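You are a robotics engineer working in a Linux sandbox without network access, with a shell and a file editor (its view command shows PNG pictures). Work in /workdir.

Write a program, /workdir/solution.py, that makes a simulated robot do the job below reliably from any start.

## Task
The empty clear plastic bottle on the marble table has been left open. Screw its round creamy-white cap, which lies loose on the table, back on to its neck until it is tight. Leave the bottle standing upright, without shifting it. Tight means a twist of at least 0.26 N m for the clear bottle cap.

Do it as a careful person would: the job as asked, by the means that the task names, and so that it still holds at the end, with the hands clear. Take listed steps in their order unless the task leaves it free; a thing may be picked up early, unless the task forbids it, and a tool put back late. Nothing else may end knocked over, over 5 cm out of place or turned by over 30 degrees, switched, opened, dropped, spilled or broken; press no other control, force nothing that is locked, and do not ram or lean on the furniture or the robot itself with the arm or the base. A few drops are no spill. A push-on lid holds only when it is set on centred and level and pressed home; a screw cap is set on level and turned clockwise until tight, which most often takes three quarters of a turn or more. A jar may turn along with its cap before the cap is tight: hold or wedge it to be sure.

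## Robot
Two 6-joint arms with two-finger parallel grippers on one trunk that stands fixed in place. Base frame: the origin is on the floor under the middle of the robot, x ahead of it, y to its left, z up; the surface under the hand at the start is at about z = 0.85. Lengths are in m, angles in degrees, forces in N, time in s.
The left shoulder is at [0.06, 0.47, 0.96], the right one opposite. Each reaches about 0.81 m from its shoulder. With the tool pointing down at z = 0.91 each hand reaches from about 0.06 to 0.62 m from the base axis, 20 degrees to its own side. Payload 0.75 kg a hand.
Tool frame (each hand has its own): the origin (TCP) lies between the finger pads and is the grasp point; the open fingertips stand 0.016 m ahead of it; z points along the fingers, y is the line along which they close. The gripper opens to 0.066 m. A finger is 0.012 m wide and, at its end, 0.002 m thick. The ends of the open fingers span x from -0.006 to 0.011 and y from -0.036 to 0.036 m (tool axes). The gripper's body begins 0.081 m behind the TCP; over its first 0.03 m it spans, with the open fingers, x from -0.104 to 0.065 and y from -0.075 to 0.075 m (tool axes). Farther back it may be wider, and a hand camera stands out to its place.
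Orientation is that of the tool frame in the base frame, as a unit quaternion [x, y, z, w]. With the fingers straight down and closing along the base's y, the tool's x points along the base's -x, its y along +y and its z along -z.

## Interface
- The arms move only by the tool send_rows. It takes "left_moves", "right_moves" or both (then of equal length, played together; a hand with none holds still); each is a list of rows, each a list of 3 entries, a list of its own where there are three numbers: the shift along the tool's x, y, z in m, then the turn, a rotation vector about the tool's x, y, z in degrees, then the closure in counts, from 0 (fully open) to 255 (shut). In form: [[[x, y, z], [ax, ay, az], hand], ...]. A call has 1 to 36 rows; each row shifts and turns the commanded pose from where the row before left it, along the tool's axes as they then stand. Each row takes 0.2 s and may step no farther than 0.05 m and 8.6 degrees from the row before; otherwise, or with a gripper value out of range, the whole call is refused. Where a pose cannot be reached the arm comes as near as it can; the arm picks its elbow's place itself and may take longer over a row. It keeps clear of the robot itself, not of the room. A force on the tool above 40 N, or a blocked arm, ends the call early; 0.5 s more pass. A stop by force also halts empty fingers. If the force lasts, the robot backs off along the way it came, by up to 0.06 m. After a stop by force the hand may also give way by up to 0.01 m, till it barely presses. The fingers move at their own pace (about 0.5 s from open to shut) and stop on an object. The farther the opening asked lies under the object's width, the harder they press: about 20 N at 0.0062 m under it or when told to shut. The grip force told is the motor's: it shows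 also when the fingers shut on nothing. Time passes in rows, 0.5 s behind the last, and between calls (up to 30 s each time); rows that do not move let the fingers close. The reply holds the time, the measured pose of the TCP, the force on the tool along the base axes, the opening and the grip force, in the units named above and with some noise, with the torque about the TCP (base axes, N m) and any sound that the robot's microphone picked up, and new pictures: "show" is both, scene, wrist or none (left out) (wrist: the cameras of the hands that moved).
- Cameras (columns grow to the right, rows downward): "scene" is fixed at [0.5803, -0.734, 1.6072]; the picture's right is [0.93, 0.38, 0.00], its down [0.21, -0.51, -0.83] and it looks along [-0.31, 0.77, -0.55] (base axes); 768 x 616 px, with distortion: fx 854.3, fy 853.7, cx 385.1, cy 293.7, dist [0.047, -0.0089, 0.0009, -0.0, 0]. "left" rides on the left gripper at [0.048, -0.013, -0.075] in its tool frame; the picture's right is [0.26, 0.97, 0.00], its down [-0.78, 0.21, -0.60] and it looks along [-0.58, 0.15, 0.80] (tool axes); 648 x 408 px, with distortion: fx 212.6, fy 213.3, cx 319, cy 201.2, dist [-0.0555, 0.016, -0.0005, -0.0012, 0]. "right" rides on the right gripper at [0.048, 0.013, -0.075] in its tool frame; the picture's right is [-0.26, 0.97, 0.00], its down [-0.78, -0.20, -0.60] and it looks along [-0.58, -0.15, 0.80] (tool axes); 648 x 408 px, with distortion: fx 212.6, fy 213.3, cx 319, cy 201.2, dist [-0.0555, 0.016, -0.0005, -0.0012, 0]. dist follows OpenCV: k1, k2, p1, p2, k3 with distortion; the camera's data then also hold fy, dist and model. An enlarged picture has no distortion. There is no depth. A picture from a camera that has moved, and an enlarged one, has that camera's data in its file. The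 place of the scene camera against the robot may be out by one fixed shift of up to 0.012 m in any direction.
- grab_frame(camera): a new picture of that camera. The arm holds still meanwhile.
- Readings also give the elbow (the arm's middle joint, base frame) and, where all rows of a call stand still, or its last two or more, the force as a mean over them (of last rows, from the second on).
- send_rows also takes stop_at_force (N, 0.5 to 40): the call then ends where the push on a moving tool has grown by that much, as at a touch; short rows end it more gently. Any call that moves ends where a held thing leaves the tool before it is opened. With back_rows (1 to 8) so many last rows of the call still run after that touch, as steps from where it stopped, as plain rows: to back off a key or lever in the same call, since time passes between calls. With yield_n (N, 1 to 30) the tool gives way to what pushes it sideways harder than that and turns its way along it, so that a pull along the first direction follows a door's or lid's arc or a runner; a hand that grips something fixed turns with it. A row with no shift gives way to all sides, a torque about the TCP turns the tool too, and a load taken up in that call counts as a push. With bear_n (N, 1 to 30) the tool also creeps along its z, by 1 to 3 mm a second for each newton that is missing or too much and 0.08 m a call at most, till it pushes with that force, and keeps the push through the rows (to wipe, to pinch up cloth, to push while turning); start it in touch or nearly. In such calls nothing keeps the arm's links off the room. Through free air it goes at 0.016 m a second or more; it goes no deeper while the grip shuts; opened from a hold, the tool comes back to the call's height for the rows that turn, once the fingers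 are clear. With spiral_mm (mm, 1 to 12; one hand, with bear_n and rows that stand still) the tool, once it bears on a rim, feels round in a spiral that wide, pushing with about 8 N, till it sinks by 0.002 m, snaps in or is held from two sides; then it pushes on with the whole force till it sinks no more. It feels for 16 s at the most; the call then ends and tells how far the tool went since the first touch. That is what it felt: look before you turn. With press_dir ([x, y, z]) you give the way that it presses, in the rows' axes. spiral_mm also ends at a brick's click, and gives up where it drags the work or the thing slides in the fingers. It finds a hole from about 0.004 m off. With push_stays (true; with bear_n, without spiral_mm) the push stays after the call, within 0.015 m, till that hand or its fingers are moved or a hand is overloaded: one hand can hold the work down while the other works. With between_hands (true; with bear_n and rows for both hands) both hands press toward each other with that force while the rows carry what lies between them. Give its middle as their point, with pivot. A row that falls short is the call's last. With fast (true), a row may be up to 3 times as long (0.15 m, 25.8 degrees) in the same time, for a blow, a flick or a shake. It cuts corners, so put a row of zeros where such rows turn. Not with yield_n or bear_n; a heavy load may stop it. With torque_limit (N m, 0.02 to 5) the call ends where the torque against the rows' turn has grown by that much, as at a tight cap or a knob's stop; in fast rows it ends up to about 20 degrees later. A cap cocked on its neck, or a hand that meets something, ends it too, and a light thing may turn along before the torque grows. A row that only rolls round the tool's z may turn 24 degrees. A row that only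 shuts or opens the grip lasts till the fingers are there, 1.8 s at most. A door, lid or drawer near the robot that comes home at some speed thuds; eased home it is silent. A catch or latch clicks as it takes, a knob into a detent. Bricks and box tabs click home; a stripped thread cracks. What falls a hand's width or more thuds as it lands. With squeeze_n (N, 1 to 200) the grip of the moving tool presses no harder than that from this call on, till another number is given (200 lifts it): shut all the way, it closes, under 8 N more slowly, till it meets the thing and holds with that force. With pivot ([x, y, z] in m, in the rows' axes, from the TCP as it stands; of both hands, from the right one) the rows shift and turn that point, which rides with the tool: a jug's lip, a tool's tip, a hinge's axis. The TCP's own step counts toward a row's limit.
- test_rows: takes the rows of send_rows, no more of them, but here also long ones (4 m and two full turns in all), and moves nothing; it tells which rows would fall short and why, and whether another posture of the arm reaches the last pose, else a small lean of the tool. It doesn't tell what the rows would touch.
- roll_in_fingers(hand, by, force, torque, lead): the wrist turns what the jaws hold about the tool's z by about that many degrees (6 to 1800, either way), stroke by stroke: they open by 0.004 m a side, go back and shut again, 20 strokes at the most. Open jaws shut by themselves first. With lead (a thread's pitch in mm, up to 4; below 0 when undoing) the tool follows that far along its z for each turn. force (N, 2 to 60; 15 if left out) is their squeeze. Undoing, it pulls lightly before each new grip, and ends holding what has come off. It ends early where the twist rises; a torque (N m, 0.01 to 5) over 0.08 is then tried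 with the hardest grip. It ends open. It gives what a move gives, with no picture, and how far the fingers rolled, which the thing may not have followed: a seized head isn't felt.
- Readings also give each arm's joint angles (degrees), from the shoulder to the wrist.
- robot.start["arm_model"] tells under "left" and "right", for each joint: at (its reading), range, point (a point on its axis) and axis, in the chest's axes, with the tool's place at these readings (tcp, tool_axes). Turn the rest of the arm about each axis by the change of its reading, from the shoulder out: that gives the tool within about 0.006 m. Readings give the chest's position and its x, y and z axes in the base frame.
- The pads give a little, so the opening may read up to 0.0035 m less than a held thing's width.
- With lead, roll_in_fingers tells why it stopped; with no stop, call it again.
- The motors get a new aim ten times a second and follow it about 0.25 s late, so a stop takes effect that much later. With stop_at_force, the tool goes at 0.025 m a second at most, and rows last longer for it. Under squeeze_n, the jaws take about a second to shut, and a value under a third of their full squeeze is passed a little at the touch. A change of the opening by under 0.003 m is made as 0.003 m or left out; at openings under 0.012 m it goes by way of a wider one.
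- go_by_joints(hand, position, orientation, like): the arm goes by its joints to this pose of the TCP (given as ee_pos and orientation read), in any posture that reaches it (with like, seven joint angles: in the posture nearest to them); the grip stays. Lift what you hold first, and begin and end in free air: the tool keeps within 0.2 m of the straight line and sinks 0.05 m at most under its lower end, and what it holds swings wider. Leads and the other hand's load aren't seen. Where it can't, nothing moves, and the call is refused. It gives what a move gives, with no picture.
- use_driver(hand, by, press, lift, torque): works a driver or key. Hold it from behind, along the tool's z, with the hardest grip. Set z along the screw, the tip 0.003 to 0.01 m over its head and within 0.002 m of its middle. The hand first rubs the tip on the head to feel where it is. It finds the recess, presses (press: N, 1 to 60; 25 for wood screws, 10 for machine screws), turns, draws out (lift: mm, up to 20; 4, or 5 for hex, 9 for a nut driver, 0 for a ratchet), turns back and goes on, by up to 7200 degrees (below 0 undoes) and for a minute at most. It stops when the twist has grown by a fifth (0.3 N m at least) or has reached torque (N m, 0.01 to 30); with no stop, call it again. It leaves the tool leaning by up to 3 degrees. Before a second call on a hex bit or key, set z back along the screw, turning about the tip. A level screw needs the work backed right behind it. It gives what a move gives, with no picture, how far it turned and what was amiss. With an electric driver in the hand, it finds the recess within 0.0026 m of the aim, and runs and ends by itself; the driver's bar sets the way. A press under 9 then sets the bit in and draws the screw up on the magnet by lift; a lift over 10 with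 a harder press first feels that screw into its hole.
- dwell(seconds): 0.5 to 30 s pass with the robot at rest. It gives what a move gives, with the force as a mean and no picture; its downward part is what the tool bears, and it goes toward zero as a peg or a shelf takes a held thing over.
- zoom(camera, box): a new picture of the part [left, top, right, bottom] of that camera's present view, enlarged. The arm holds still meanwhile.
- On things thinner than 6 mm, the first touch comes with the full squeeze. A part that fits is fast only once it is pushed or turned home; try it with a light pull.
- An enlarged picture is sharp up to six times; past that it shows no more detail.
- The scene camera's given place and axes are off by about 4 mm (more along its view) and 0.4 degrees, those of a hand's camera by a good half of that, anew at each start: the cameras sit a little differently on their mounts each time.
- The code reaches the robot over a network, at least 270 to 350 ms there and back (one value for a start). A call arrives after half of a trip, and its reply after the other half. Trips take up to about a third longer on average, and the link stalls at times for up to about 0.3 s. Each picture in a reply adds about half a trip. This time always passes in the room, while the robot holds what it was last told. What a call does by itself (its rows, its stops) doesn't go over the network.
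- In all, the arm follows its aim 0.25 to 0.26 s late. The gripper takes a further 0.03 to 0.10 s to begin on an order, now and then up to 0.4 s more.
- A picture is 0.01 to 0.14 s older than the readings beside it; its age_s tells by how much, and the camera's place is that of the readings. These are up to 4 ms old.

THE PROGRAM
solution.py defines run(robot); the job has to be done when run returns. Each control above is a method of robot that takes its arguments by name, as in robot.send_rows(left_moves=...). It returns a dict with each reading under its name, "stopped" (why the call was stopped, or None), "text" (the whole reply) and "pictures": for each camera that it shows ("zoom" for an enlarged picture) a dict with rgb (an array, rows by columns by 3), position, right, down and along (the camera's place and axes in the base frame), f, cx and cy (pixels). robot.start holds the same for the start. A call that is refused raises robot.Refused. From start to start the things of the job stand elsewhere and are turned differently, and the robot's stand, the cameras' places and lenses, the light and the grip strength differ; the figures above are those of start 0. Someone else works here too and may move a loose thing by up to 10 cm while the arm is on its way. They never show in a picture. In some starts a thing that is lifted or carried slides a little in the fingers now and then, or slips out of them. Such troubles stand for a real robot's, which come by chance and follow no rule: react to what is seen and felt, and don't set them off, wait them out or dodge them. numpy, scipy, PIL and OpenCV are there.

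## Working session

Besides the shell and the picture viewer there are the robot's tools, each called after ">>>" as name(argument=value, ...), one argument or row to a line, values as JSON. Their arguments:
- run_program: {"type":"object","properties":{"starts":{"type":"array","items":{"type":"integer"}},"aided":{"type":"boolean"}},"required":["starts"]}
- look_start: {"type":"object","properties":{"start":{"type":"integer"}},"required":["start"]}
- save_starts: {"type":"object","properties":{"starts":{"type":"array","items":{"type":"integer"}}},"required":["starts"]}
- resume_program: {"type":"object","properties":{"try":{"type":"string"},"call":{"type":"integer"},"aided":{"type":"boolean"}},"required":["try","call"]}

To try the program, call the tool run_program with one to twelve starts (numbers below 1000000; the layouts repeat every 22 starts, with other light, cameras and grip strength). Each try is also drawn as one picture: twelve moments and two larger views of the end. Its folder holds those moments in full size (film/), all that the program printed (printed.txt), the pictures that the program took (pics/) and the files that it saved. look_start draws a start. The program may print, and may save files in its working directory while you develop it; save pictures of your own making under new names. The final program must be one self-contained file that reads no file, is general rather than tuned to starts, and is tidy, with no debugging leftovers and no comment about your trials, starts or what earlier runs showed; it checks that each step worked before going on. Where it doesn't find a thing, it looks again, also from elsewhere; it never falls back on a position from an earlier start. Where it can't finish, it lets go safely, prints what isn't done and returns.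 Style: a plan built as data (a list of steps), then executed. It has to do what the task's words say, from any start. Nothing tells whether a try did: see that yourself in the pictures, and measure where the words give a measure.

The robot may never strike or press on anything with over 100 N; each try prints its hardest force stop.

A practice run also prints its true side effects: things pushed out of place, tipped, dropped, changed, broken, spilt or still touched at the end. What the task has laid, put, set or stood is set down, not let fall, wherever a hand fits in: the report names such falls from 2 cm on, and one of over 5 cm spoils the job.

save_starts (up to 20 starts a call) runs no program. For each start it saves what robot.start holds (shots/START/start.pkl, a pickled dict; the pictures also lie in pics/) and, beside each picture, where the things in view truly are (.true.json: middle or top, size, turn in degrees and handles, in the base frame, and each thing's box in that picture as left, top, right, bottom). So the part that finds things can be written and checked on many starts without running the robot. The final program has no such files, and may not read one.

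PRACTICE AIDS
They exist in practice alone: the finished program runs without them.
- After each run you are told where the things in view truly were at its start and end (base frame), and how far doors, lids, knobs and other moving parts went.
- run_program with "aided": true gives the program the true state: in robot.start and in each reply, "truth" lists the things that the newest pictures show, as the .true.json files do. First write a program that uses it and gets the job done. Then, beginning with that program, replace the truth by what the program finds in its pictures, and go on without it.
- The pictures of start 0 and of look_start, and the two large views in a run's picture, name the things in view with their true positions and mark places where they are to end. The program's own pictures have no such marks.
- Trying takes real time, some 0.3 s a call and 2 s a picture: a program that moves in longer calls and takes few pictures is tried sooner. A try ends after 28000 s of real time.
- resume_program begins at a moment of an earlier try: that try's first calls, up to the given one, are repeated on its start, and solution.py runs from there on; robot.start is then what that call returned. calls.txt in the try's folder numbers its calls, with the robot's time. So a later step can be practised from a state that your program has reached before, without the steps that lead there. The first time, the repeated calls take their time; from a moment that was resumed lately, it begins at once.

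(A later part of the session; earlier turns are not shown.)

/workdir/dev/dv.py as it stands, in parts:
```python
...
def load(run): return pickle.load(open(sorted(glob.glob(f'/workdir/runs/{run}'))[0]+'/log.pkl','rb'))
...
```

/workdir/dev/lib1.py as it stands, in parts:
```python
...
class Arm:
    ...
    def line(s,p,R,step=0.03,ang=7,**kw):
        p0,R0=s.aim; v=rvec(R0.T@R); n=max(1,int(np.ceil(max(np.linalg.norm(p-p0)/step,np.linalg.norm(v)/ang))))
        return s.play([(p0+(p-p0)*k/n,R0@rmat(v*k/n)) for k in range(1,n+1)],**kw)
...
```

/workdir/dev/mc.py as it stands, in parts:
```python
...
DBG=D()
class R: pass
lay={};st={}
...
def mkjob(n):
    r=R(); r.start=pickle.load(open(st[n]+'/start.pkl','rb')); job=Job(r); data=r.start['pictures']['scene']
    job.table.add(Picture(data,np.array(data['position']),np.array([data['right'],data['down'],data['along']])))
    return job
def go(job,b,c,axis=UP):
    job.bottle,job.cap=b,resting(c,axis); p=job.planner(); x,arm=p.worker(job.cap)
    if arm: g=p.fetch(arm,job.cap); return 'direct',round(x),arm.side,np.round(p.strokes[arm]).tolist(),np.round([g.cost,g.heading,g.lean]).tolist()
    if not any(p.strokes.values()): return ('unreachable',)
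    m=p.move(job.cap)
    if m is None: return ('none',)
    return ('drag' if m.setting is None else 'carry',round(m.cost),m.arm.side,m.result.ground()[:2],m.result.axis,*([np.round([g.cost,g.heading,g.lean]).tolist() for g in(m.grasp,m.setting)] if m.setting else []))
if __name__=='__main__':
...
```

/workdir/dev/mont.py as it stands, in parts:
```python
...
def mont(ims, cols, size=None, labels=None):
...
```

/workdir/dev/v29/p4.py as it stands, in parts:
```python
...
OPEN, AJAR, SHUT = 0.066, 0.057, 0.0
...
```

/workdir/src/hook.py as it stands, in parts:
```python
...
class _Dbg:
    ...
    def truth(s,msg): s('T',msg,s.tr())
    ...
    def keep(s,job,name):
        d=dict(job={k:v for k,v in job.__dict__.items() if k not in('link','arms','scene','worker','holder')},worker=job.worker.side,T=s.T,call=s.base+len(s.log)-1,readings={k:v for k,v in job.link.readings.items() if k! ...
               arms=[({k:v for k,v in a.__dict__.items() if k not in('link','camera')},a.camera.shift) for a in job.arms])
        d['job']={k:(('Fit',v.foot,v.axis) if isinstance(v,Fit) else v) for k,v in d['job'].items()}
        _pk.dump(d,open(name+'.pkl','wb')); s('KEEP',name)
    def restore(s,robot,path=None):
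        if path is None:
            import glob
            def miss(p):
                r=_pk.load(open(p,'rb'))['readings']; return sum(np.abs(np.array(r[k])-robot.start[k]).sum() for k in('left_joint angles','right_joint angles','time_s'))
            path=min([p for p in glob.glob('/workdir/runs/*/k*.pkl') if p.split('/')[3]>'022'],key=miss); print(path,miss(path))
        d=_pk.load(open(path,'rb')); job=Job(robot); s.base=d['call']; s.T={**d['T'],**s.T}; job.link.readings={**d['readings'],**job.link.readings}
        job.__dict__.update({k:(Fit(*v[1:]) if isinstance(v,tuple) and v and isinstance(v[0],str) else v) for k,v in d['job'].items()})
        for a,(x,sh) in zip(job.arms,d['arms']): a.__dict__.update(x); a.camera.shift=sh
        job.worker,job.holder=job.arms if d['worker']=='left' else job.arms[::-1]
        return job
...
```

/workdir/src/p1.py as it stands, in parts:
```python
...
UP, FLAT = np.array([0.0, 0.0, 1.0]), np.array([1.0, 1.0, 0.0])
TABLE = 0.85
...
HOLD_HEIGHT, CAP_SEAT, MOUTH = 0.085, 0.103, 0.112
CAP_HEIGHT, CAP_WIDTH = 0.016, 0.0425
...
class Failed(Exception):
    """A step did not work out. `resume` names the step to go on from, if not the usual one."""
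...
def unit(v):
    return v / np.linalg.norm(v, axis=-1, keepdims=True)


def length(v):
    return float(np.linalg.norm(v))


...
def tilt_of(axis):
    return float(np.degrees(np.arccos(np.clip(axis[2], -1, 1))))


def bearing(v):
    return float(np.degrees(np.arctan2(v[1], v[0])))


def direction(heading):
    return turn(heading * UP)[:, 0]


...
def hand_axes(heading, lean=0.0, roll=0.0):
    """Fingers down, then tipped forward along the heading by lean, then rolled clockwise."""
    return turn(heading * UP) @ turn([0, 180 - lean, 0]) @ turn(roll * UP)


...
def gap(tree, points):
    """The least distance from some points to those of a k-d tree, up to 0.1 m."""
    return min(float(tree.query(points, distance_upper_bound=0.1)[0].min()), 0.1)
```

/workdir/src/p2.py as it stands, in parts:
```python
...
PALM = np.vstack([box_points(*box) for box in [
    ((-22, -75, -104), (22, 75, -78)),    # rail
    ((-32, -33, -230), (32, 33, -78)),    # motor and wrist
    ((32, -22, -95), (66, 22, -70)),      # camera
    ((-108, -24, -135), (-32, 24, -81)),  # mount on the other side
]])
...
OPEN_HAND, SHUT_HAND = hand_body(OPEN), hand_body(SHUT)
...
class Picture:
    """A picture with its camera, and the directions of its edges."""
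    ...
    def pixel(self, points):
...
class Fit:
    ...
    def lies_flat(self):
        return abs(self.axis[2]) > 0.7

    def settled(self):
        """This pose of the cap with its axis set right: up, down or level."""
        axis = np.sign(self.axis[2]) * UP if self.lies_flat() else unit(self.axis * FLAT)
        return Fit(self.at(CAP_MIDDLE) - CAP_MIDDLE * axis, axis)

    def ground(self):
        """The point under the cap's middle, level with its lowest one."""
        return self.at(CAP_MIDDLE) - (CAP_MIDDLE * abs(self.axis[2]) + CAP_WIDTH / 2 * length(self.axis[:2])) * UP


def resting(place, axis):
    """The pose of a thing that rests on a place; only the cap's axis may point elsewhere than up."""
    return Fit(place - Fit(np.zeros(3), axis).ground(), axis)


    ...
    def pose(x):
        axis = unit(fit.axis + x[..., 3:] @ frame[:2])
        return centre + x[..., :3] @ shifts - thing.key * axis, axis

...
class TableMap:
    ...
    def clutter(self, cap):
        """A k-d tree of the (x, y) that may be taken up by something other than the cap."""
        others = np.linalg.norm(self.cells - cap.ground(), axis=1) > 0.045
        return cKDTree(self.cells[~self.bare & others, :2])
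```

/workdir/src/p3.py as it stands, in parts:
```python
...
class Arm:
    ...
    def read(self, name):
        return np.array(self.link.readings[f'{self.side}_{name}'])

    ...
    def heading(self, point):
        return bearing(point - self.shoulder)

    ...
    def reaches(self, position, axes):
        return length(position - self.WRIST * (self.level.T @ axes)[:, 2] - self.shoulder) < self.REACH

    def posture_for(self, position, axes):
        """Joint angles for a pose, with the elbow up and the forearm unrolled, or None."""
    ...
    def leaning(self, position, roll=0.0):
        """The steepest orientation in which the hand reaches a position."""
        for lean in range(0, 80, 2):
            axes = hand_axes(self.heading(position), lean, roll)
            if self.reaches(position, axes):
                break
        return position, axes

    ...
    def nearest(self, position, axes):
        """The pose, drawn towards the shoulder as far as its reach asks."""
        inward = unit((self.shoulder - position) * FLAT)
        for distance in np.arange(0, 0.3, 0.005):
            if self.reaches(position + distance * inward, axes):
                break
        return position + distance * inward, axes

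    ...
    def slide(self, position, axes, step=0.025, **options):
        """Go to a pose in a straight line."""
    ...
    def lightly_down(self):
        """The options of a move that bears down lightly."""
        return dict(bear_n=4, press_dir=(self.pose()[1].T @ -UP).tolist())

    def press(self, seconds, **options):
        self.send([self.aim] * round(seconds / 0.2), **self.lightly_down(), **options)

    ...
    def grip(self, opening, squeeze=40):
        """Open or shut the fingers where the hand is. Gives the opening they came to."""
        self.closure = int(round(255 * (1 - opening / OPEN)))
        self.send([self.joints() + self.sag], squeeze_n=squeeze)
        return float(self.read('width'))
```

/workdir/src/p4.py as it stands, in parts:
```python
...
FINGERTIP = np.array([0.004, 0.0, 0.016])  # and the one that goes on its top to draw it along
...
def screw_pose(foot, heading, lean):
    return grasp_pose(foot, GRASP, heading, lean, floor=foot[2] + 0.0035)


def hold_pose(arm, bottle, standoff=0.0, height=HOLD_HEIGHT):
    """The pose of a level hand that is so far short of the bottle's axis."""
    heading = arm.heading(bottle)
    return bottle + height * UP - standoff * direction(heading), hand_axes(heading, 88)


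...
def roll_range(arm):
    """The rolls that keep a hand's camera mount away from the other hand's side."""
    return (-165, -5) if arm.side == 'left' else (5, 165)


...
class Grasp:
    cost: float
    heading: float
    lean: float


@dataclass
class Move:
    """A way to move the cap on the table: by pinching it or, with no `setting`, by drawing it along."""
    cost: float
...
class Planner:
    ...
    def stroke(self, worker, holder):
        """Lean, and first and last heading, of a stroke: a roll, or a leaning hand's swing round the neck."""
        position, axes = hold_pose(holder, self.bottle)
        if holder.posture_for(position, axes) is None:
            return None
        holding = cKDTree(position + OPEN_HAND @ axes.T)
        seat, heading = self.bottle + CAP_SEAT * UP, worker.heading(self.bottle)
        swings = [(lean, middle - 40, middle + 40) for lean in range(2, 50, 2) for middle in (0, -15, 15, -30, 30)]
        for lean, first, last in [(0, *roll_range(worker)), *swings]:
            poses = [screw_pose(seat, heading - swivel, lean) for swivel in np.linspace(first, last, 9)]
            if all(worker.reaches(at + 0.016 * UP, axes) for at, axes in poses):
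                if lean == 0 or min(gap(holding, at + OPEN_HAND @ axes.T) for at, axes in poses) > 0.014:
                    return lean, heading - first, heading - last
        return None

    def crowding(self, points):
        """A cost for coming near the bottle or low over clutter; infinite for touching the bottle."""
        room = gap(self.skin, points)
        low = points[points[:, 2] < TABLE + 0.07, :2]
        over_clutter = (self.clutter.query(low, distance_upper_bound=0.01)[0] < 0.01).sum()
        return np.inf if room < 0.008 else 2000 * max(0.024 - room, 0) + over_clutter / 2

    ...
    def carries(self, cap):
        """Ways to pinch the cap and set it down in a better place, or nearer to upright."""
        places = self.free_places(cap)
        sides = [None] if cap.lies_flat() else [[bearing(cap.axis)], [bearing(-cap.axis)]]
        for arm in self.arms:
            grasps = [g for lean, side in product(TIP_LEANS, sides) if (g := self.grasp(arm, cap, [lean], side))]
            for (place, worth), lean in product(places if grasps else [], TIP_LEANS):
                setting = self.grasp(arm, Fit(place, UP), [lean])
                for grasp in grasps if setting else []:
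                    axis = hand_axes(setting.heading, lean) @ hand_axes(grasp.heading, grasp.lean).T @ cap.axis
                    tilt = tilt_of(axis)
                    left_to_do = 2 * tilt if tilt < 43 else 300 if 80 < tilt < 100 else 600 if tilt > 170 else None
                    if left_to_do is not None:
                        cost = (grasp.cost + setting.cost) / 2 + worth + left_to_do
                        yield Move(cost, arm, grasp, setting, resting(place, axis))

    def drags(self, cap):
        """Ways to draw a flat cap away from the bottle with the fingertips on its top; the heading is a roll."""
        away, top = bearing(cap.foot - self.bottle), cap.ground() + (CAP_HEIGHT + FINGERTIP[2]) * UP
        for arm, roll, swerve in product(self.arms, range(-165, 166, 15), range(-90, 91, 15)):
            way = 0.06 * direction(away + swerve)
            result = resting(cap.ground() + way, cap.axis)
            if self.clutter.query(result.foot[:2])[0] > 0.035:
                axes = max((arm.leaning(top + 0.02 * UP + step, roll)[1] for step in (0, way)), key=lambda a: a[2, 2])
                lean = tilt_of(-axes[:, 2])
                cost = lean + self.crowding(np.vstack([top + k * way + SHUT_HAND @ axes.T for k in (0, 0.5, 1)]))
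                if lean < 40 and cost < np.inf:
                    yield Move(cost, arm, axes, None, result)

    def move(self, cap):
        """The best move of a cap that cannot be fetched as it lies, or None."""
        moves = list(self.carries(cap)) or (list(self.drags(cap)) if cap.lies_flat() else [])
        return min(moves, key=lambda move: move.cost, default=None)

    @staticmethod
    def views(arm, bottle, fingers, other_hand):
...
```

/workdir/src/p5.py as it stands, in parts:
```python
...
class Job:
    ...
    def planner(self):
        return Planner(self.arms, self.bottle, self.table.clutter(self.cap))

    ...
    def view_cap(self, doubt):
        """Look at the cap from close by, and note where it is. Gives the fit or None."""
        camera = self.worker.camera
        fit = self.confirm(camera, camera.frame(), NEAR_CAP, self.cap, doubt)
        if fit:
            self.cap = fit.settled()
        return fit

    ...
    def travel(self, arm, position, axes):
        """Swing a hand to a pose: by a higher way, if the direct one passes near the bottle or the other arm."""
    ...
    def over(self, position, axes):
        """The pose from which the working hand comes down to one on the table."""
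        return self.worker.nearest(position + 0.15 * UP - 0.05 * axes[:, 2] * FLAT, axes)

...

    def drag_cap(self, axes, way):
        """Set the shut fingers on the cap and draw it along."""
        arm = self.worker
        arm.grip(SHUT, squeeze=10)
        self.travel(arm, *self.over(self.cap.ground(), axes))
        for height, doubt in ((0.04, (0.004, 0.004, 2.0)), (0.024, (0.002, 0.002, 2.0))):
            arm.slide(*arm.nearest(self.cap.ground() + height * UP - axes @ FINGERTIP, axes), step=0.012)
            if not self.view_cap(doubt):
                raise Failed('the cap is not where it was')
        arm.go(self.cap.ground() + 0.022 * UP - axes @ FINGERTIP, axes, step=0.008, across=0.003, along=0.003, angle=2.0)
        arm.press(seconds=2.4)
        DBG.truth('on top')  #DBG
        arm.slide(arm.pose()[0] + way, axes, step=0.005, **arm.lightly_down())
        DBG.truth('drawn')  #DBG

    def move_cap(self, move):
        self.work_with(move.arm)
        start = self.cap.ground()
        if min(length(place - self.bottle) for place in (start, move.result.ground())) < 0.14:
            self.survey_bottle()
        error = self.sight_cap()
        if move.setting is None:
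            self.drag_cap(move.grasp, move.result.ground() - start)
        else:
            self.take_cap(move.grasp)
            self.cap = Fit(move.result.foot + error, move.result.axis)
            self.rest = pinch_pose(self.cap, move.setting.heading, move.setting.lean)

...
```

```bash
cd /workdir; ls runs/029_start8 runs/029_start8/film; cat dev/mont.py
```

```text
runs/029_start8:
calls.txt
film
film.png
fits.pkl
k0.pkl
k1.pkl
k10.pkl
k11.pkl
k12.pkl
k13.pkl
k2.pkl
k3.pkl
k4.pkl
k5.pkl
k6.pkl
k7.pkl
k8.pkl
k9.pkl
log.pkl
log.txt
pics
printed.txt
solution.py

runs/029_start8/film:
00_0s.png
01_7s.png
02_21s.png
03_41s.png
04_56s.png
05_75s.png
06_94s.png
07_112s.png
08_150s.png
09_178s.png
10_211s.png
11_245s.png
import cv2, numpy as np, sys
def mont(ims, cols, size=None, labels=None):
    if size is None: size=(ims[0].shape[1],ims[0].shape[0])
    out=[]
    for i,im in enumerate(ims):
        im=cv2.resize(im,size,interpolation=cv2.INTER_AREA if size[0]<im.shape[1] else cv2.INTER_CUBIC).copy()
        if labels: cv2.putText(im,str(labels[i]),(3,16),0,0.55,(0,0,255),2)
        out.append(im)
    while len(out)%cols: out.append(np.zeros_like(out[0]))
    return np.vstack([np.hstack(out[i:i+cols]) for i in range(0,len(out),cols)])
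```

```bash
cd /workdir; python -c "
import cv2,numpy as np
a=[cv2.imread(f'runs/029_start8/film/{n}.png') for n in ('09_178s','10_211s')]
print(a[0].shape)
cv2.imwrite('view/a.png',np.hstack(a))"
```

```text
(400, 640, 3)
```

View /workdir/view/a.png

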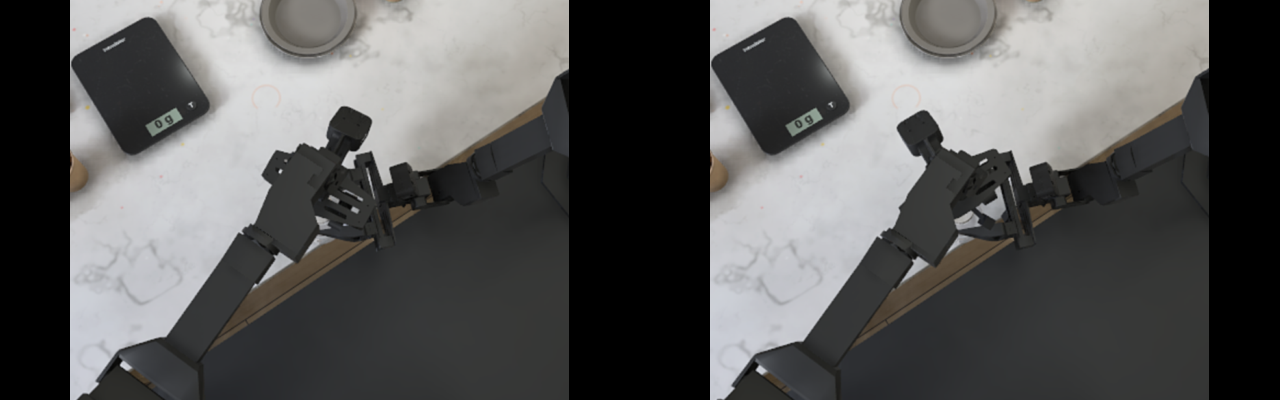

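```bash
cd /workdir; cat > dev/t3.py <<'EOF'
import sys; sys.argv=['',0]
exec(open('dev/mc.py').read().split("if __name__")[0])
ims=[]
for n in (0,3,7,12,15,20):
    r=R(); r.start=pickle.load(open(st[n]+'/start.pkl','rb')); job=Job(r); data=r.start['pictures']['scene']
    P=Picture(data,np.array(data['position']),np.array([data['right'],data['down'],data['along']]))
    a=job.arms[1]; p,A=a.pose(); S=3
    u=P.pixel(p+OPEN_HAND@A.T); c=u.mean(0); lo=np.maximum(c-[105,105],0).astype(int)
    im=(255*(data['rgb'][lo[1]:lo[1]+210,lo[0]:lo[0]+210,::-1]/255.)**.55).astype(np.uint8); im=cv2.resize(im,None,fx=S,fy=S,interpolation=cv2.INTER_CUBIC)
    for lo_,hi_ in [((-22,-75,-104),(22,75,-78)),((32,-22,-95),(66,22,-70)),((-108,-24,-135),(-32,24,-81))]:
        C=np.array(list(product(*zip(lo_,hi_))))/1000; U=(P.pixel(p+C@A.T)-lo+.5)*S
        for i,j in combinations(range(8),2):
            if bin(i^j).count('1')==1: cv2.line(im,tuple(U[i].astype(int)),tuple(U[j].astype(int)),(0,0,255),1,cv2.LINE_AA)
    ims.append(im)
cv2.imwrite('view/a.png',mont(ims,3,(560,560)))
EOF
python dev/t3.py
```

```text
(no output)
```

View /workdir/view/a.png

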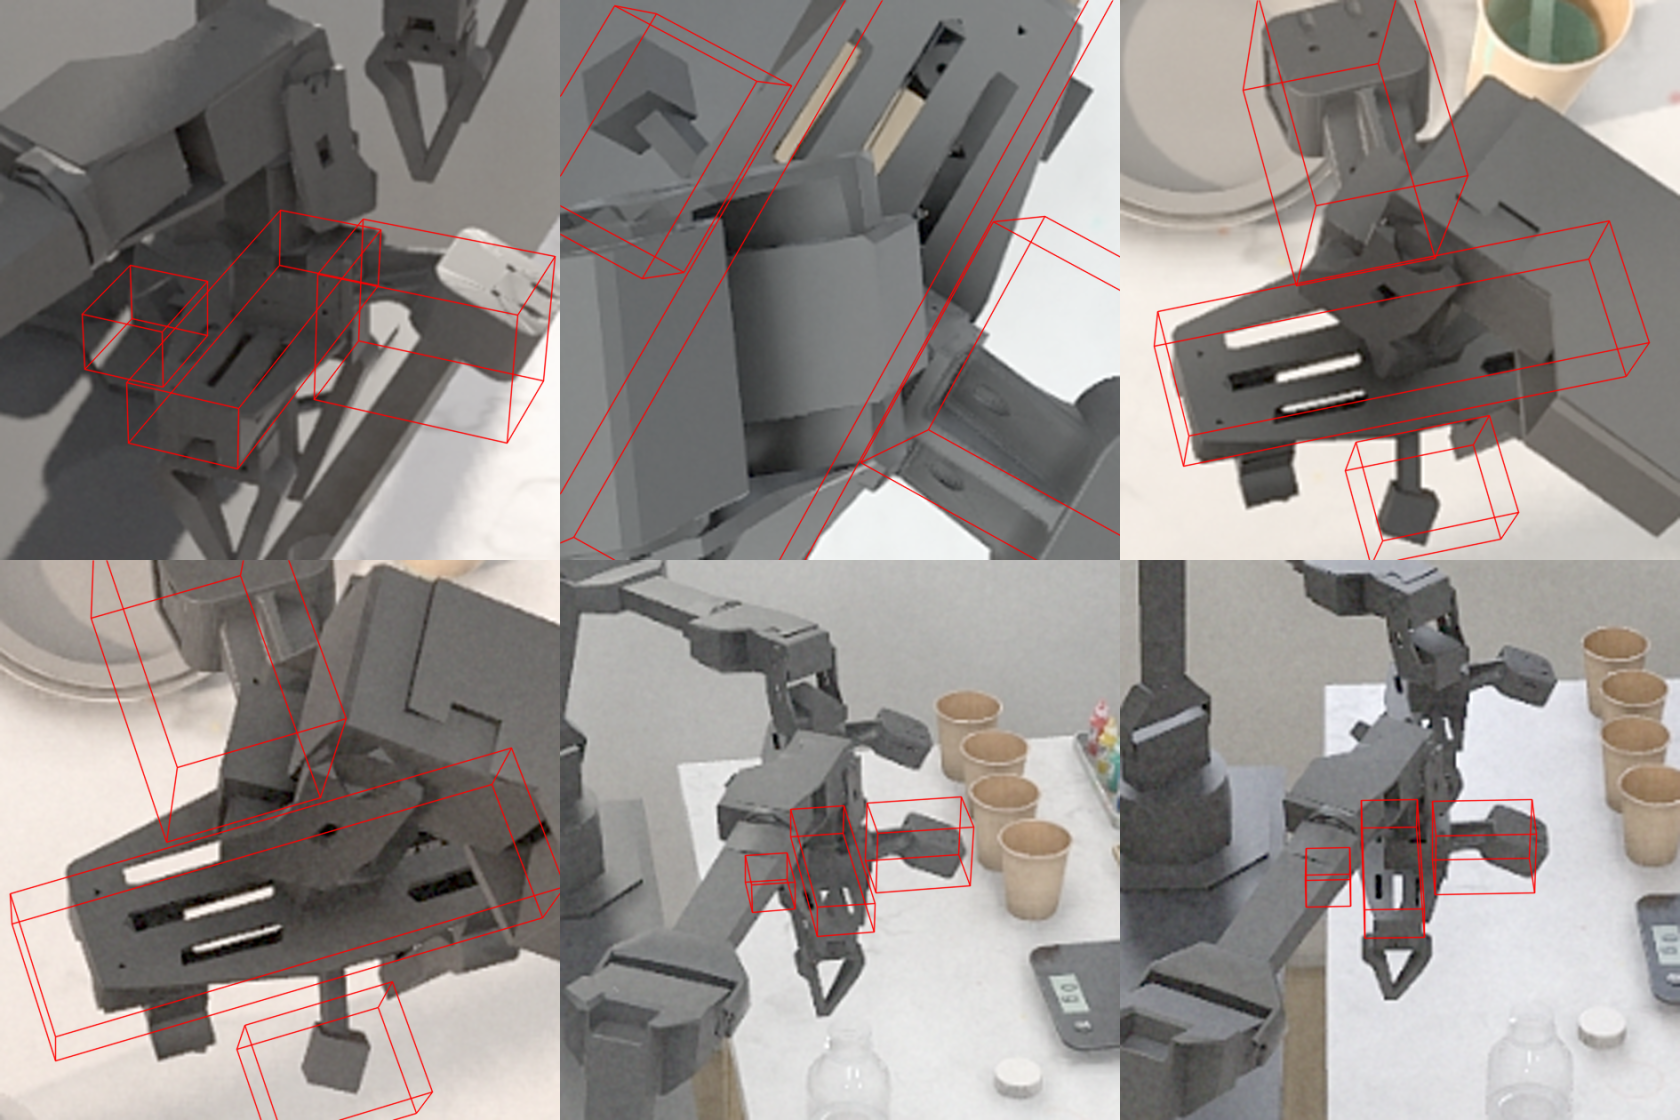

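```bash
cd /workdir; cat > dev/t2.py <<'EOF'
import sys; sys.argv=['',0]
exec(open('dev/mc.py').read().split("if __name__")[0])
job=mkjob(20); b,c=lay[20]
worker,holder=job.arms
for b in (b,np.array([.46,0,.85])):
 for off in (0,20):
    h=holder.heading(b)+off; position,axes=b+HOLD_HEIGHT*UP,hand_axes(h,88); print(b,off,holder.posture_for(position,axes))
    holding=cKDTree(position+OPEN_HAND@axes.T); seat,heading=b+CAP_SEAT*UP,worker.heading(b)
    print('   ',' '.join(f'{s:4d}' for s in range(-60,71,10)))
    for lean in (0,6,12,16,20,26,32,40):
        o=[]
        for s in range(-60,71,10):
            at,ax=screw_pose(seat,heading-s,lean)
            o.append(f"{gap(holding,at+PALM@ax.T)*1000:3.0f}"+(' ' if worker.reaches(at+.016*UP,ax) else '*'))
        print(f'{lean:3d}',' '.join(o))
EOF
python dev/t2.py
```

```text
[0.395 0.004 0.85 ] 0 [ 54.7496  31.1734 113.2295   0.0099 -52.3587  -0.049 ]
     -60  -50  -40  -30  -20  -10    0   10   20   30   40   50   60   70
  0  12*   7*   7*   6*   5*   5*   6*   7*   9*  12*   9*   8*   8*   8*
  6   3*   4*   6*   6*   7*   7*   8*  10*  19*  19*  18*  17*  17*  18*
 12   4*   4*   4    4    5   10   11   17   29   29   28   27*  28*  28*
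 16   3*   4    5    5    5    9   13   23   35   35   34   34   34*  35*
 20   3    4    5    5    6   12   17   29   41   42   41   41   41   43*
 26   4    4    5    4    7   14   25   38   51   52   52   52   53   54 
 32   4    4    4    4    9   20   33   46   60   62   62   63   64   66 
 40   3    3    4    6   16   30   44   58   71   74   76   78   79   82 
[0.395 0.004 0.85 ] 20 [ 44.8916  33.212  108.8048 -36.9513 -55.8401  21.6827]
     -60  -50  -40  -30  -20  -10    0   10   20   30   40   50   60   70
  0   7*   6*   5*   5*   6*   7*   9*  12*   9*   8*   8*   8*   8*   7*
  6   6*   6*   7*   7*   8*  10*  19*  19*  18*  17*  17*  18*  17*  17*
 12   4*   4*   5   10   11   17   29   29   28   27   28   28*  28*  28*
 16   5*   5    5    9   13   23   35   35   34   34   34   35   34*  34*
 20   5    5    6   12   17   29   41   42   41   41   41   43   42   41*
 26   5    4    7   14   25   38   51   52   52   52   53   54   53   52 
 32   4    4    9   20   33   46   60   62   62   63   64   66   65   63 
 40   4    6   16   30   44   58   71   74   76   78   79   82   80   78 
[0.46 0.   0.85] 0 [ 49.6006  35.4513 103.9869   0.0105 -47.3942  -0.0497]
     -60  -50  -40  -30  -20  -10    0   10   20   30   40   50   60   70
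  0  13*  11*   7*   7*   6*   5*   5*   6*   7*   9*  12*   9*   8*   8*
  6   9*   3*   5*   6*   6*   7*   7*   8*  10*  19*  19*  18*  17*  17*
 12   7*   4*   4*   4*   4*   5*   9*  11*  17*  29*  29*  28*  27*  28*
 16   6*   3*   4*   5*   5*   5*   9*  13*  23*  35*  35*  34*  34*  34*
 20   6*   3*   4*   5*   5*   7   12   17   29*  42*  42*  41*  41*  41*
 26   3*   4*   4    5    4    7   14   25   38   51   52   52*  52*  53*
 32   3*   4    4    4    4    9   20   33   47   60   62   62   63*  64*
 40   1*   2    3    4    6   17   30   44   58   71   74   76   78*  80*
[0.46 0.   0.85] 20 [ 40.5713  37.627   99.3482 -38.2704 -51.517   24.9719]
     -60  -50  -40  -30  -20  -10    0   10   20   30   40   50   60   70
  0   7*   7*   6*   5*   5*   6*   7*   9*  12*   9*   8*   8*   8*   8*
  6   5*   6*   6*   7*   7*   8*  10*  19*  19*  18*  17*  17*  18*  17*
 12   4*   4*   4*   5*   9*  11*  17*  29*  29*  28*  27*  28*  28*  28*
 16   4*   5*   5*   5*   9*  13*  23*  35*  35*  34*  34*  34*  35*  34*
 20   4*   5*   5*   7*  12*  17   29   42   42*  41*  41*  41*  43*  42*
 26   4*   5*   4    7   14   25   38   51   52   52   52   53*  54*  53*
 32   4*   4    4    9   20   33   47   60   62   62   63   64   66*  65*
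 40   3*   4    6   17   30   44   58   71   74   76   78   80   82*  80*
```

```bash
cd /workdir; python - <<'EOF'
s=open('src/p4.py').read()
old=s[s.index("        swings = [(lean, middle - 40"):s.index("        return None\n\n    def crowding")]
new='''        away = 1 if worker.side == 'left' else -1
        swings = [(lean, *sorted((away * start, away * (start + 50)))) for lean in range(6, 50, 2) for start in (0, 10, 20)]
        for lean, first, last in [(0, *roll_range(worker)), *swings]:
            poses = [screw_pose(seat, heading - swivel, lean) for swivel in np.linspace(first, last, 9)]
            if all(worker.reaches(at + 0.016 * UP, axes) for at, axes in poses):
                if lean == 0 or min(gap(holding, at + PALM @ axes.T) for at, axes in poses) > 0.012:
                    return lean, heading - first, heading - last
'''
s=s.replace(old,new); open('src/p4.py','w').write(s)
EOF
python dev/mc.py 0 | tail -3; python dev/mc.py 1 200
```

```text
19 [0.302 0.01 ] [0.47 0.01] 2008 ('direct', 14, 'left', [0.0, 103.0, -57.0], [14.0, -38.0, 12.0]) 0.0
20 [0.395 0.004] [0.47 0.11] 4028 ('direct', 49, 'left', [16.0, -54.0, -104.0], [15.0, -41.0, 15.0]) 0.1
21 [ 0.412 -0.172] [ 0.52 -0.04] 1360 ('direct', 29, 'right', [0.0, 35.0, -125.0], [29.0, 43.0, 15.0]) 0.1
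21 1 [ 0.4584 -0.1077] [ 0.52 -0.04] 0.092 ('carry', 83, 'left', array([0.36, 0.02]), array([ 0., -0.,  1.]), [102.0, -68.0, 36.0], [36.0, -56.0, 36.0]) 0.4
20 1 [ 0.46   -0.0529] [0.47 0.11] 0.163 ('carry', 62, 'left', array([0.34, 0.06]), array([-0., -0.,  1.]), [0.0, -41.0, 0.0], [0.0, -56.0, 0.0]) 0.7
17 0 [ 0.338 -0.158] [0.5342 0.0413] 0.28 ('carry', 48, 'left', array([ 0.4 , -0.04]), array([0., 0., 1.]), [59.0, -2.0, 24.0], [27.0, -46.0, 24.0]) 0.9
6 1 [0.4489 0.0202] [0.52 0.01] 0.072 ('none',) 0.7
10 1 [0.3989 0.0053] [0.47 0.01] 0.071 ('none',) 1.1
21 1 [ 0.4545 -0.2262] [ 0.52 -0.04] 0.197 ('unreachable',) 0.0
21 1 [ 0.404  -0.2479] [ 0.52 -0.04] 0.238 ('unreachable',) 0.0
18 0 [ 0.402 -0.084] [0.4252 0.1206] 0.206 ('carry', 27, 'left', array([ 0.28, -0.06]), array([0., 0., 1.]), [18.0, -24.0, 0.0], [15.0, 53.0, 0.0]) 0.8
16 0 [ 0.402 -0.127] [0.4545 0.0947] 0.228 ('carry', 17, 'left', array([ 0.36, -0.02]), array([0., 0., 1.]), [5.0, -4.0, 0.0], [17.0, 71.0, 0.0]) 1.0
16 0 [ 0.402 -0.127] [0.5282 0.0787] 0.241 ('carry', 29, 'left', array([ 0.36, -0.02]), array([-0.,  0.,  1.]), [25.0, -40.0, 12.0], [18.0, -109.0, 12.0]) 1.0
20 1 [ 0.3898 -0.0947] [0.47 0.11] 0.22 ('carry', 6, 'left', array([0.3 , 0.04]), array([-0.,  0.,  1.]), [0.0, -41.0, 0.0], [0.0, -61.0, 0.0]) 1.0
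[  4.    20.    34.    60.   103.36]
```

```bash
cd /workdir; cat > dev/t2.py <<'EOF'
import sys; sys.argv=['',0]
exec(open('dev/mc.py').read().split("if __name__")[0])
for n,b,c in [(10,[.3989,.0053,.85],[.47,.01,.85]),(6,[.4489,.0202,.85],[.52,.01,.85]),(15,[.40,-.005,.85],[.47,.01,.85])]:
    job=mkjob(n); b,c=np.array(b),np.array(c); print(go(job,b,c)); p=job.planner(); cap=job.cap
    away, top = bearing(cap.foot - p.bottle), cap.ground() + (CAP_HEIGHT + FINGERTIP[2]) * UP
    print([round(p.clutter.query((c+.06*direction(away+s))[:2])[0],3) for s in range(-90,91,15)])
    for arm in job.arms:
        o=[]
        for roll in range(-165,166,30):
            ax=arm.leaning(top+.02*UP,roll)[1]; o.append((round(tilt_of(-ax[:,2])),round(gap(p.skin,top+SHUT_HAND@ax.T),3)))
        print(arm.side,o)
    im=(job.table.bare.reshape(120,70)*255).astype(np.uint8); cv2.imwrite(f'view/m{n}.png',cv2.resize(im,None,fx=4,fy=4,interpolation=0))
cv2.imwrite('view/a.png',np.hstack([np.hstack([cv2.imread(f'view/m{n}.png')[::-1],cv2.resize(cv2.imread(st[n]+'/pics/000_scene.png'),(600,480))]) for n in (10,6)]))
EOF
python dev/t2.py
```

```text
('none',)
[0.098, 0.093, 0.084, 0.069, 0.053, 0.038, 0.026, 0.023, 0.019, 0.021, 0.034, 0.048, 0.064]
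left [(14, 0.003), (14, 0.002), (14, 0.002), (14, 0.001), (14, 0.002), (14, 0.001), (14, 0.003), (14, 0.002), (14, 0.003), (14, 0.002), (14, 0.003), (14, 0.001)]
right [(18, 0.001), (18, 0.001), (18, 0.003), (18, 0.002), (18, 0.001), (18, 0.001), (18, 0.001), (18, 0.001), (18, 0.002), (18, 0.001), (18, 0.001), (18, 0.001)]
('none',)
[0.079, 0.064, 0.048, 0.034, 0.023, 0.014, 0.002, 0.003, 0.005, 0.004, 0.013, 0.017, 0.031]
left [(22, 0.002), (22, 0.001), (22, 0.002), (22, 0.001), (22, 0.002), (22, 0.002), (22, 0.002), (22, 0.001), (22, 0.002), (22, 0.001), (22, 0.001), (22, 0.002)]
right [(26, 0.002), (26, 0.002), (26, 0.002), (26, 0.002), (26, 0.001), (26, 0.001), (26, 0.002), (26, 0.003), (26, 0.002), (26, 0.002), (26, 0.001), (26, 0.001)]
('none',)
[0.078, 0.067, 0.055, 0.043, 0.029, 0.013, 0.003, 0.004, 0.005, 0.017, 0.031, 0.042, 0.056]
left [(14, 0.002), (14, 0.003), (14, 0.003), (14, 0.001), (14, 0.001), (14, 0.002), (14, 0.002), (14, 0.003), (14, 0.002), (14, 0.001), (14, 0.003), (14, 0.002)]
right [(18, 0.002), (18, 0.002), (18, 0.001), (18, 0.002), (18, 0.002), (18, 0.002), (18, 0.002), (18, 0.002), (18, 0.002), (18, 0.002), (18, 0.002), (18, 0.002)]
```

View /workdir/view/a.png

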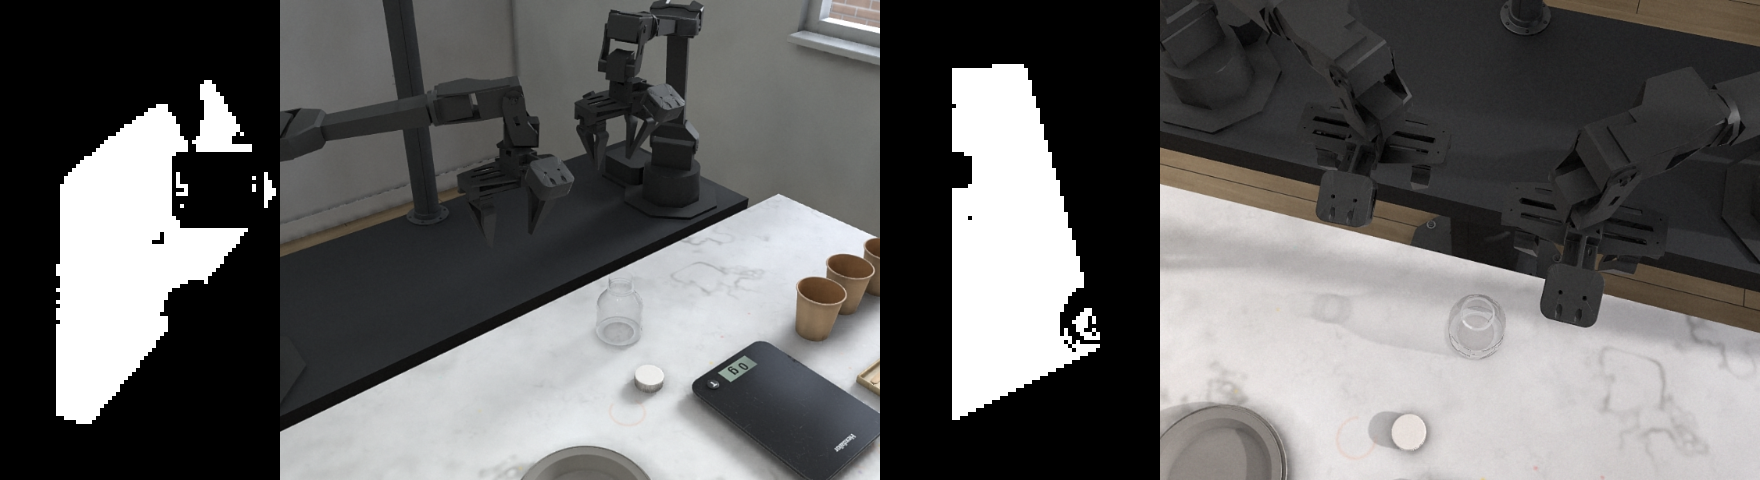

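```bash
cd /workdir; python - <<'EOF'
s=open('src/p4.py').read()
old=s[s.index("    def drags(self, cap):"):s.index("    def move(self, cap):")]
new='''    def drags(self, cap):
        """Ways to draw a flat cap away from the bottle, with the shut fingertips on its top."""
        away = bearing(cap.foot - self.bottle)
        ends = [resting(cap.ground() + 0.06 * direction(away + swerve), cap.axis) for swerve in range(-90, 91, 15)]
        ends = [end for end in ends if self.clutter.query(end.foot[:2])[0] > 0.035]
        for arm, swivel, lean, roll in product(self.arms, range(-60, 61, 20), range(0, 41, 5), range(-150, 151, 15)):
            grasp = Grasp(lean, arm.heading(cap.foot) + swivel, lean, roll)
            position, axes = drag_pose(cap, self.bottle, grasp)
            body = position + SHUT_HAND @ axes.T
            if (arm.reaches(position + 0.02 * UP, axes) and body[:len(PALM), 2].min() > TABLE + 0.025
                    and self.crowding(body) < np.inf and arm.posture_for(position, axes) is not None):
                for end in ends:
                    way = end.foot - cap.foot
                    if arm.reaches(position + way, axes):
                        cost = lean + sum(self.crowding(body + k * way) for k in (0, 0.5, 1))
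                        yield Move(cost - 600 * length(end.foot - self.bottle), arm, grasp, None, end)

'''
s=s.replace(old,new)
s=s.replace('''        return min(moves, key=lambda move: move.cost, default=None)''','''        return min((move for move in moves if move.cost < np.inf), key=lambda move: move.cost, default=None)''')
s=s.replace('''def hold_pose(arm''','''def drag_pose(cap, bottle, grasp):
    """The pose with the fingertips on the cap's top, on the side away from the bottle."""
    axes = hand_axes(grasp.heading, grasp.lean, grasp.roll)
    return cap.ground() + CAP_HEIGHT * UP + 0.007 * unit((cap.foot - bottle) * FLAT) - axes @ FINGERTIP, axes


def hold_pose(arm''')
s=s.replace('''    lean: float


@dataclass
class Move''','''    lean: float
    roll: float = 0.0


@dataclass
class Move''')
open('src/p4.py','w').write(s)
s=open('src/p5.py').read()
old=s[s.index("    def drag_cap(self"):s.index("    def move_cap(self")]
new='''    def drag_cap(self, grasp, way):
        """Set the shut fingers on the cap and draw it along."""
        arm = self.worker
        arm.grip(SHUT, squeeze=10)
        position, axes = drag_pose(self.cap, self.bottle, grasp)
        self.travel(arm, *self.over(position, axes))
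        for distance, doubt in ((0.04, (0.005, 0.005, 2.5)), (0.015, (0.002, 0.002, 2.0))):
            arm.slide(*arm.nearest(position - distance * axes[:, 2], axes), step=0.012)
            if not self.view_cap(doubt):
                raise Failed('the cap is not where it was')
            position, axes = drag_pose(self.cap, self.bottle, grasp)
        arm.go(position + 0.006 * UP, axes, step=0.008, across=0.003, along=0.003, angle=2.0)
        arm.press(seconds=2.4)
        DBG.truth('on top')  #DBG
        arm.slide(arm.pose()[0] + way, axes, step=0.005, **arm.lightly_down())
        DBG.truth('drawn')  #DBG

'''
s=s.replace(old,new); open('src/p5.py','w').write(s)
s=open('dev/mc.py').read()
s=s.replace("*([np.round([g.cost,g.heading,g.lean]).tolist() for g in(m.grasp,m.setting)] if m.setting else []))","*[np.round([g.cost,g.heading,g.lean,g.roll]).tolist() for g in(m.grasp,m.setting) if g])")
open('dev/mc.py','w').write(s)
EOF
cat > dev/t2.py <<'EOF'
import sys; sys.argv=['',0]
exec(open('dev/mc.py').read().split("if __name__")[0])
for n,b,c in [(10,[.3989,.0053,.85],[.47,.01,.85]),(6,[.4489,.0202,.85],[.52,.01,.85]),(15,[.40,-.005,.85],[.47,.01,.85]),(15,[.405,.01,.85],[.47,.01,.85]),(15,[.39,.01,.85],[.47,.01,.85])]:
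    job=mkjob(n); b,c=np.array(b),np.array(c); t=time.time(); print(go(job,b,c),time.time()-t); p=job.planner(); m=p.move(job.cap)
    if m and not m.setting:
        at,ax=drag_pose(job.cap,b,m.grasp); print('   gap',gap(p.skin,at+SHUT_HAND@ax.T), go(job,b,m.result.ground()))
EOF
python dev/t2.py
```

```text
('drag', -28, 'right', array([ 0.5289, -0.0017]), array([0., 0., 1.]), [35.0, 89.0, 35.0, -105.0]) 1.7950286865234375
   gap 0.018991361985091496 ('direct', 78, 'right', [18.0, 105.0, 55.0], [41.0, 75.0, 30.0])
('drag', -26, 'right', array([ 0.5423, -0.0457]), array([0., 0., 1.]), [35.0, 86.0, 35.0, -105.0]) 0.8840601444244385
   gap 0.022406295345279312 ('direct', 96, 'right', [36.0, 102.0, 52.0], [32.0, 61.0, 27.0])
('drag', -30, 'left', array([0.473 , 0.0699]), array([0., 0., 1.]), [25.0, -88.0, 25.0, -75.0]) 2.016113519668579
   gap 0.024418153513349326 ('direct', 80, 'left', [18.0, -54.0, -104.0], [42.0, -84.0, 18.0])
('drag', -20, 'right', array([ 0.522, -0.02 ]), array([0., 0., 1.]), [30.0, 89.0, 30.0, -105.0]) 1.6683349609375
   gap 0.014956065000873483 ('direct', 73, 'right', [20.0, 104.0, 54.0], [33.0, 74.0, 24.0])
('carry', 173, 'left', array([ 0.36, -0.18]), array([ 0., -0.,  1.]), [176.0, -118.0, 48.0, 0.0], [48.0, -65.0, 48.0, 0.0]) 0.8001227378845215
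```

```bash
cd /workdir; python - <<'EOF'
s=open('src/p4.py').read()
s=s.replace('''        ends = [end for end in ends if self.clutter.query(end.foot[:2])[0] > 0.035]
''','''        ends = [(end, min(self.worker(end)[0], 150) + 600 * (cap.axis[2] < 0) - 300 * length(end.foot - self.bottle))
                for end in ends if self.clutter.query(end.foot[:2])[0] > 0.035]
''')
s=s.replace('''                for end in ends:
                    way = end.foot - cap.foot
                    if arm.reaches(position + way, axes):
                        cost = lean + sum(self.crowding(body + k * way) for k in (0, 0.5, 1))
                        yield Move(cost - 600 * length(end.foot - self.bottle), arm, grasp, None, end)
''','''                for end, worth in ends:
                    way = end.foot - cap.foot
                    if arm.reaches(position + way, axes):
                        cost = 60 + lean + max(self.crowding(body + k * way) for k in (0, 0.5, 1)) + worth
                        yield Move(cost, arm, grasp, None, end)
''')
s=s.replace('''        moves = list(self.carries(cap)) or (list(self.drags(cap)) if cap.lies_flat() else [])
''','''        moves = list(self.carries(cap))
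        if cap.lies_flat() and length(cap.ground() - self.bottle) < 0.11:
            moves += self.drags(cap)
''')
s=s.replace("cost = (grasp.cost + setting.cost) / 2 + worth + left_to_do","cost = grasp.cost + setting.cost / 2 + worth + left_to_do")
open('src/p4.py','w').write(s)
EOF
cat >> dev/t2.py <<'EOF'
for n,c,ax in [(18,[.29,-.31,.85],-UP),(0,[.47,.06,.85],-UP),(3,[.5,-.04,.85],direction(30)),(5,[.4,.1,.85],direction(130)),(7,[.33,-.04,.85],-UP),(7,[.45,-.04,.85],direction(-70))]:
    job=mkjob(n); b,c=lay[n][0],np.array(c); print('--',n,b,c,ax)
    for k in range(5):
        t=time.time(); x=go(job,b,c,ax); print('  ',x,round(time.time()-t,1))
        if x[0] in('direct','none'): break
        m=job.planner().move(job.cap); c,ax=m.result.ground(),m.result.settled().axis
EOF
python dev/t2.py
```

```text
('drag', 125, 'left', array([0.466 , 0.0699]), array([0., 0., 1.]), [30.0, -108.0, 30.0, 0.0]) 2.159025192260742
   gap 0.027006186926153176 ('direct', 62, 'left', [16.0, -54.0, -104.0], [28.0, -95.0, 18.0])
('drag', 161, 'right', array([ 0.5423, -0.0457]), array([0., 0., 1.]), [35.0, 86.0, 35.0, -105.0]) 0.9561154842376709
   gap 0.022406295345279312 ('direct', 96, 'right', [36.0, 102.0, 52.0], [32.0, 61.0, 27.0])
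('drag', 127, 'left', array([0.4574, 0.0687]), array([0., 0., 1.]), [25.0, -88.0, 25.0, -75.0]) 2.141939401626587
   gap 0.024418153513349326 ('direct', 67, 'left', [18.0, -54.0, -104.0], [30.0, -85.0, 18.0])
('drag', 136, 'right', array([ 0.5124, -0.0324]), array([0., 0., 1.]), [30.0, 89.0, 30.0, 75.0]) 1.8406283855438232
   gap 0.016672147320071214 ('direct', 68, 'right', [20.0, 104.0, 54.0], [28.0, 84.0, 21.0])
('drag', 112, 'right', array([ 0.5124, -0.0324]), array([0., 0., 1.]), [30.0, 89.0, 30.0, -105.0]) 2.3812296390533447
   gap 0.02338769528499785 ('direct', 60, 'right', [18.0, 105.0, 55.0], [23.0, 24.0, 18.0])
-- 18 [ 0.402 -0.084  0.85 ] [ 0.29 -0.31  0.85] [-0. -0. -1.]
   ('carry', 432, 'right', array([ 0.28, -0.06]), array([ 0.3083,  0.9383, -0.1564]), [86.0, 35.0, -33.0, 0.0], [67.0, 72.0, 48.0, 0.0]) 0.6
   ('carry', 106, 'right', array([ 0.28, -0.06]), array([0.1169, 0.3559, 0.9272]), [25.0, 72.0, -20.0, 0.0], [67.0, 72.0, 48.0, 0.0]) 0.6
   ('direct', 4, 'right', [0.0, 43.0, -117.0], [4.0, 62.0, 3.0]) 0.0
-- 0 [0.27  0.092 0.85 ] [0.47 0.06 0.85] [-0. -0. -1.]
   ('carry', 370, 'left', array([0.36, 0.22]), array([-0.7591,  0.6319, -0.1564]), [48.0, -45.0, 48.0, 0.0], [33.0, -40.0, -33.0, 0.0]) 0.8
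   ('carry', 105, 'left', array([0.38, 0.22]), array([-0.2825,  0.2205,  0.9336]), [45.0, -40.0, 36.0, 0.0], [34.0, -38.0, -33.0, 0.0]) 0.7
   ('direct', 0, 'left', [0.0, 104.0, -56.0], [0.0, -38.0, 0.0]) 0.0
-- 3 [ 0.425 -0.131  0.85 ] [ 0.5  -0.04  0.85] [0.866 0.5   0.   ]
   ('carry', 350, 'right', array([0.36, 0.  ]), array([ 0.5378,  0.8431, -0.    ]), [40.0, 30.0, 12.0, 0.0], [12.0, 57.0, 12.0, 0.0]) 0.9
   ('carry', 91, 'left', array([0.36, 0.  ]), array([ 0.007 , -0.1563,  0.9877]), [47.0, 57.0, -33.0, 0.0], [52.0, -87.0, 48.0, 0.0]) 1.2
   ('direct', 0, 'right', [0.0, 38.0, -122.0], [0.0, 57.0, 0.0]) 0.0
-- 5 [ 0.354 -0.072  0.85 ] [0.4  0.1  0.85] [-0.6428  0.766   0.    ]
   ('carry', 120, 'left', array([0.3 , 0.06]), array([-0.5446, -0.0034,  0.8387]), [28.0, -50.0, 24.0, 0.0], [40.0, 0.0, -33.0, 0.0]) 0.4
   ('direct', 3, 'right', [0.0, 49.0, -111.0], [3.0, 66.0, 3.0]) 0.0
-- 7 [ 0.313 -0.14   0.85 ] [ 0.33 -0.04  0.85] [-0. -0. -1.]
   ('carry', 440, 'left', array([ 0.46, -0.14]), array([ 0.39  , -0.9074, -0.1564]), [100.0, 38.0, -33.0, 0.0], [71.0, -67.0, 48.0, 0.0]) 4.8
   ('carry', 107, 'right', array([ 0.52, -0.14]), array([ 0.3735, -0.0284,  0.9272]), [35.0, -67.0, -20.0, 0.0], [53.0, -4.0, 48.0, 0.0]) 0.7
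   ('direct', 0, 'right', [0.0, 48.0, -112.0], [0.0, 36.0, 0.0]) 0.0
-- 7 [ 0.313 -0.14   0.85 ] [ 0.45 -0.04  0.85] [ 0.342  -0.9397  0.    ]
   ('carry', 103, 'right', array([ 0.52, -0.14]), array([ 0.156 , -0.0119,  0.9877]), [55.0, -70.0, -33.0, 0.0], [53.0, -4.0, 48.0, 0.0]) 0.6
   ('direct', 0, 'right', [0.0, 48.0, -112.0], [0.0, 36.0, 0.0]) 0.0
```

```bash
cd /workdir; python - <<'EOF'
s=open('src/hook.py').read()
s=s.replace("not in('link','arms','scene','worker','holder')},","not in('link','arms','scene','worker','holder','table')},bare=job.table.bare,")
s=s.replace("        job.worker,job.holder=job.arms if d","        job.table.bare=d['bare']\n        job.worker,job.holder=job.arms if d")
s=s.replace("p.split('/')[3]>'022'","p.split('/')[3]>'032'")
open('src/hook.py','w').write(s)
EOF
dev/mk x1
```

```text
1513 solution.py
```

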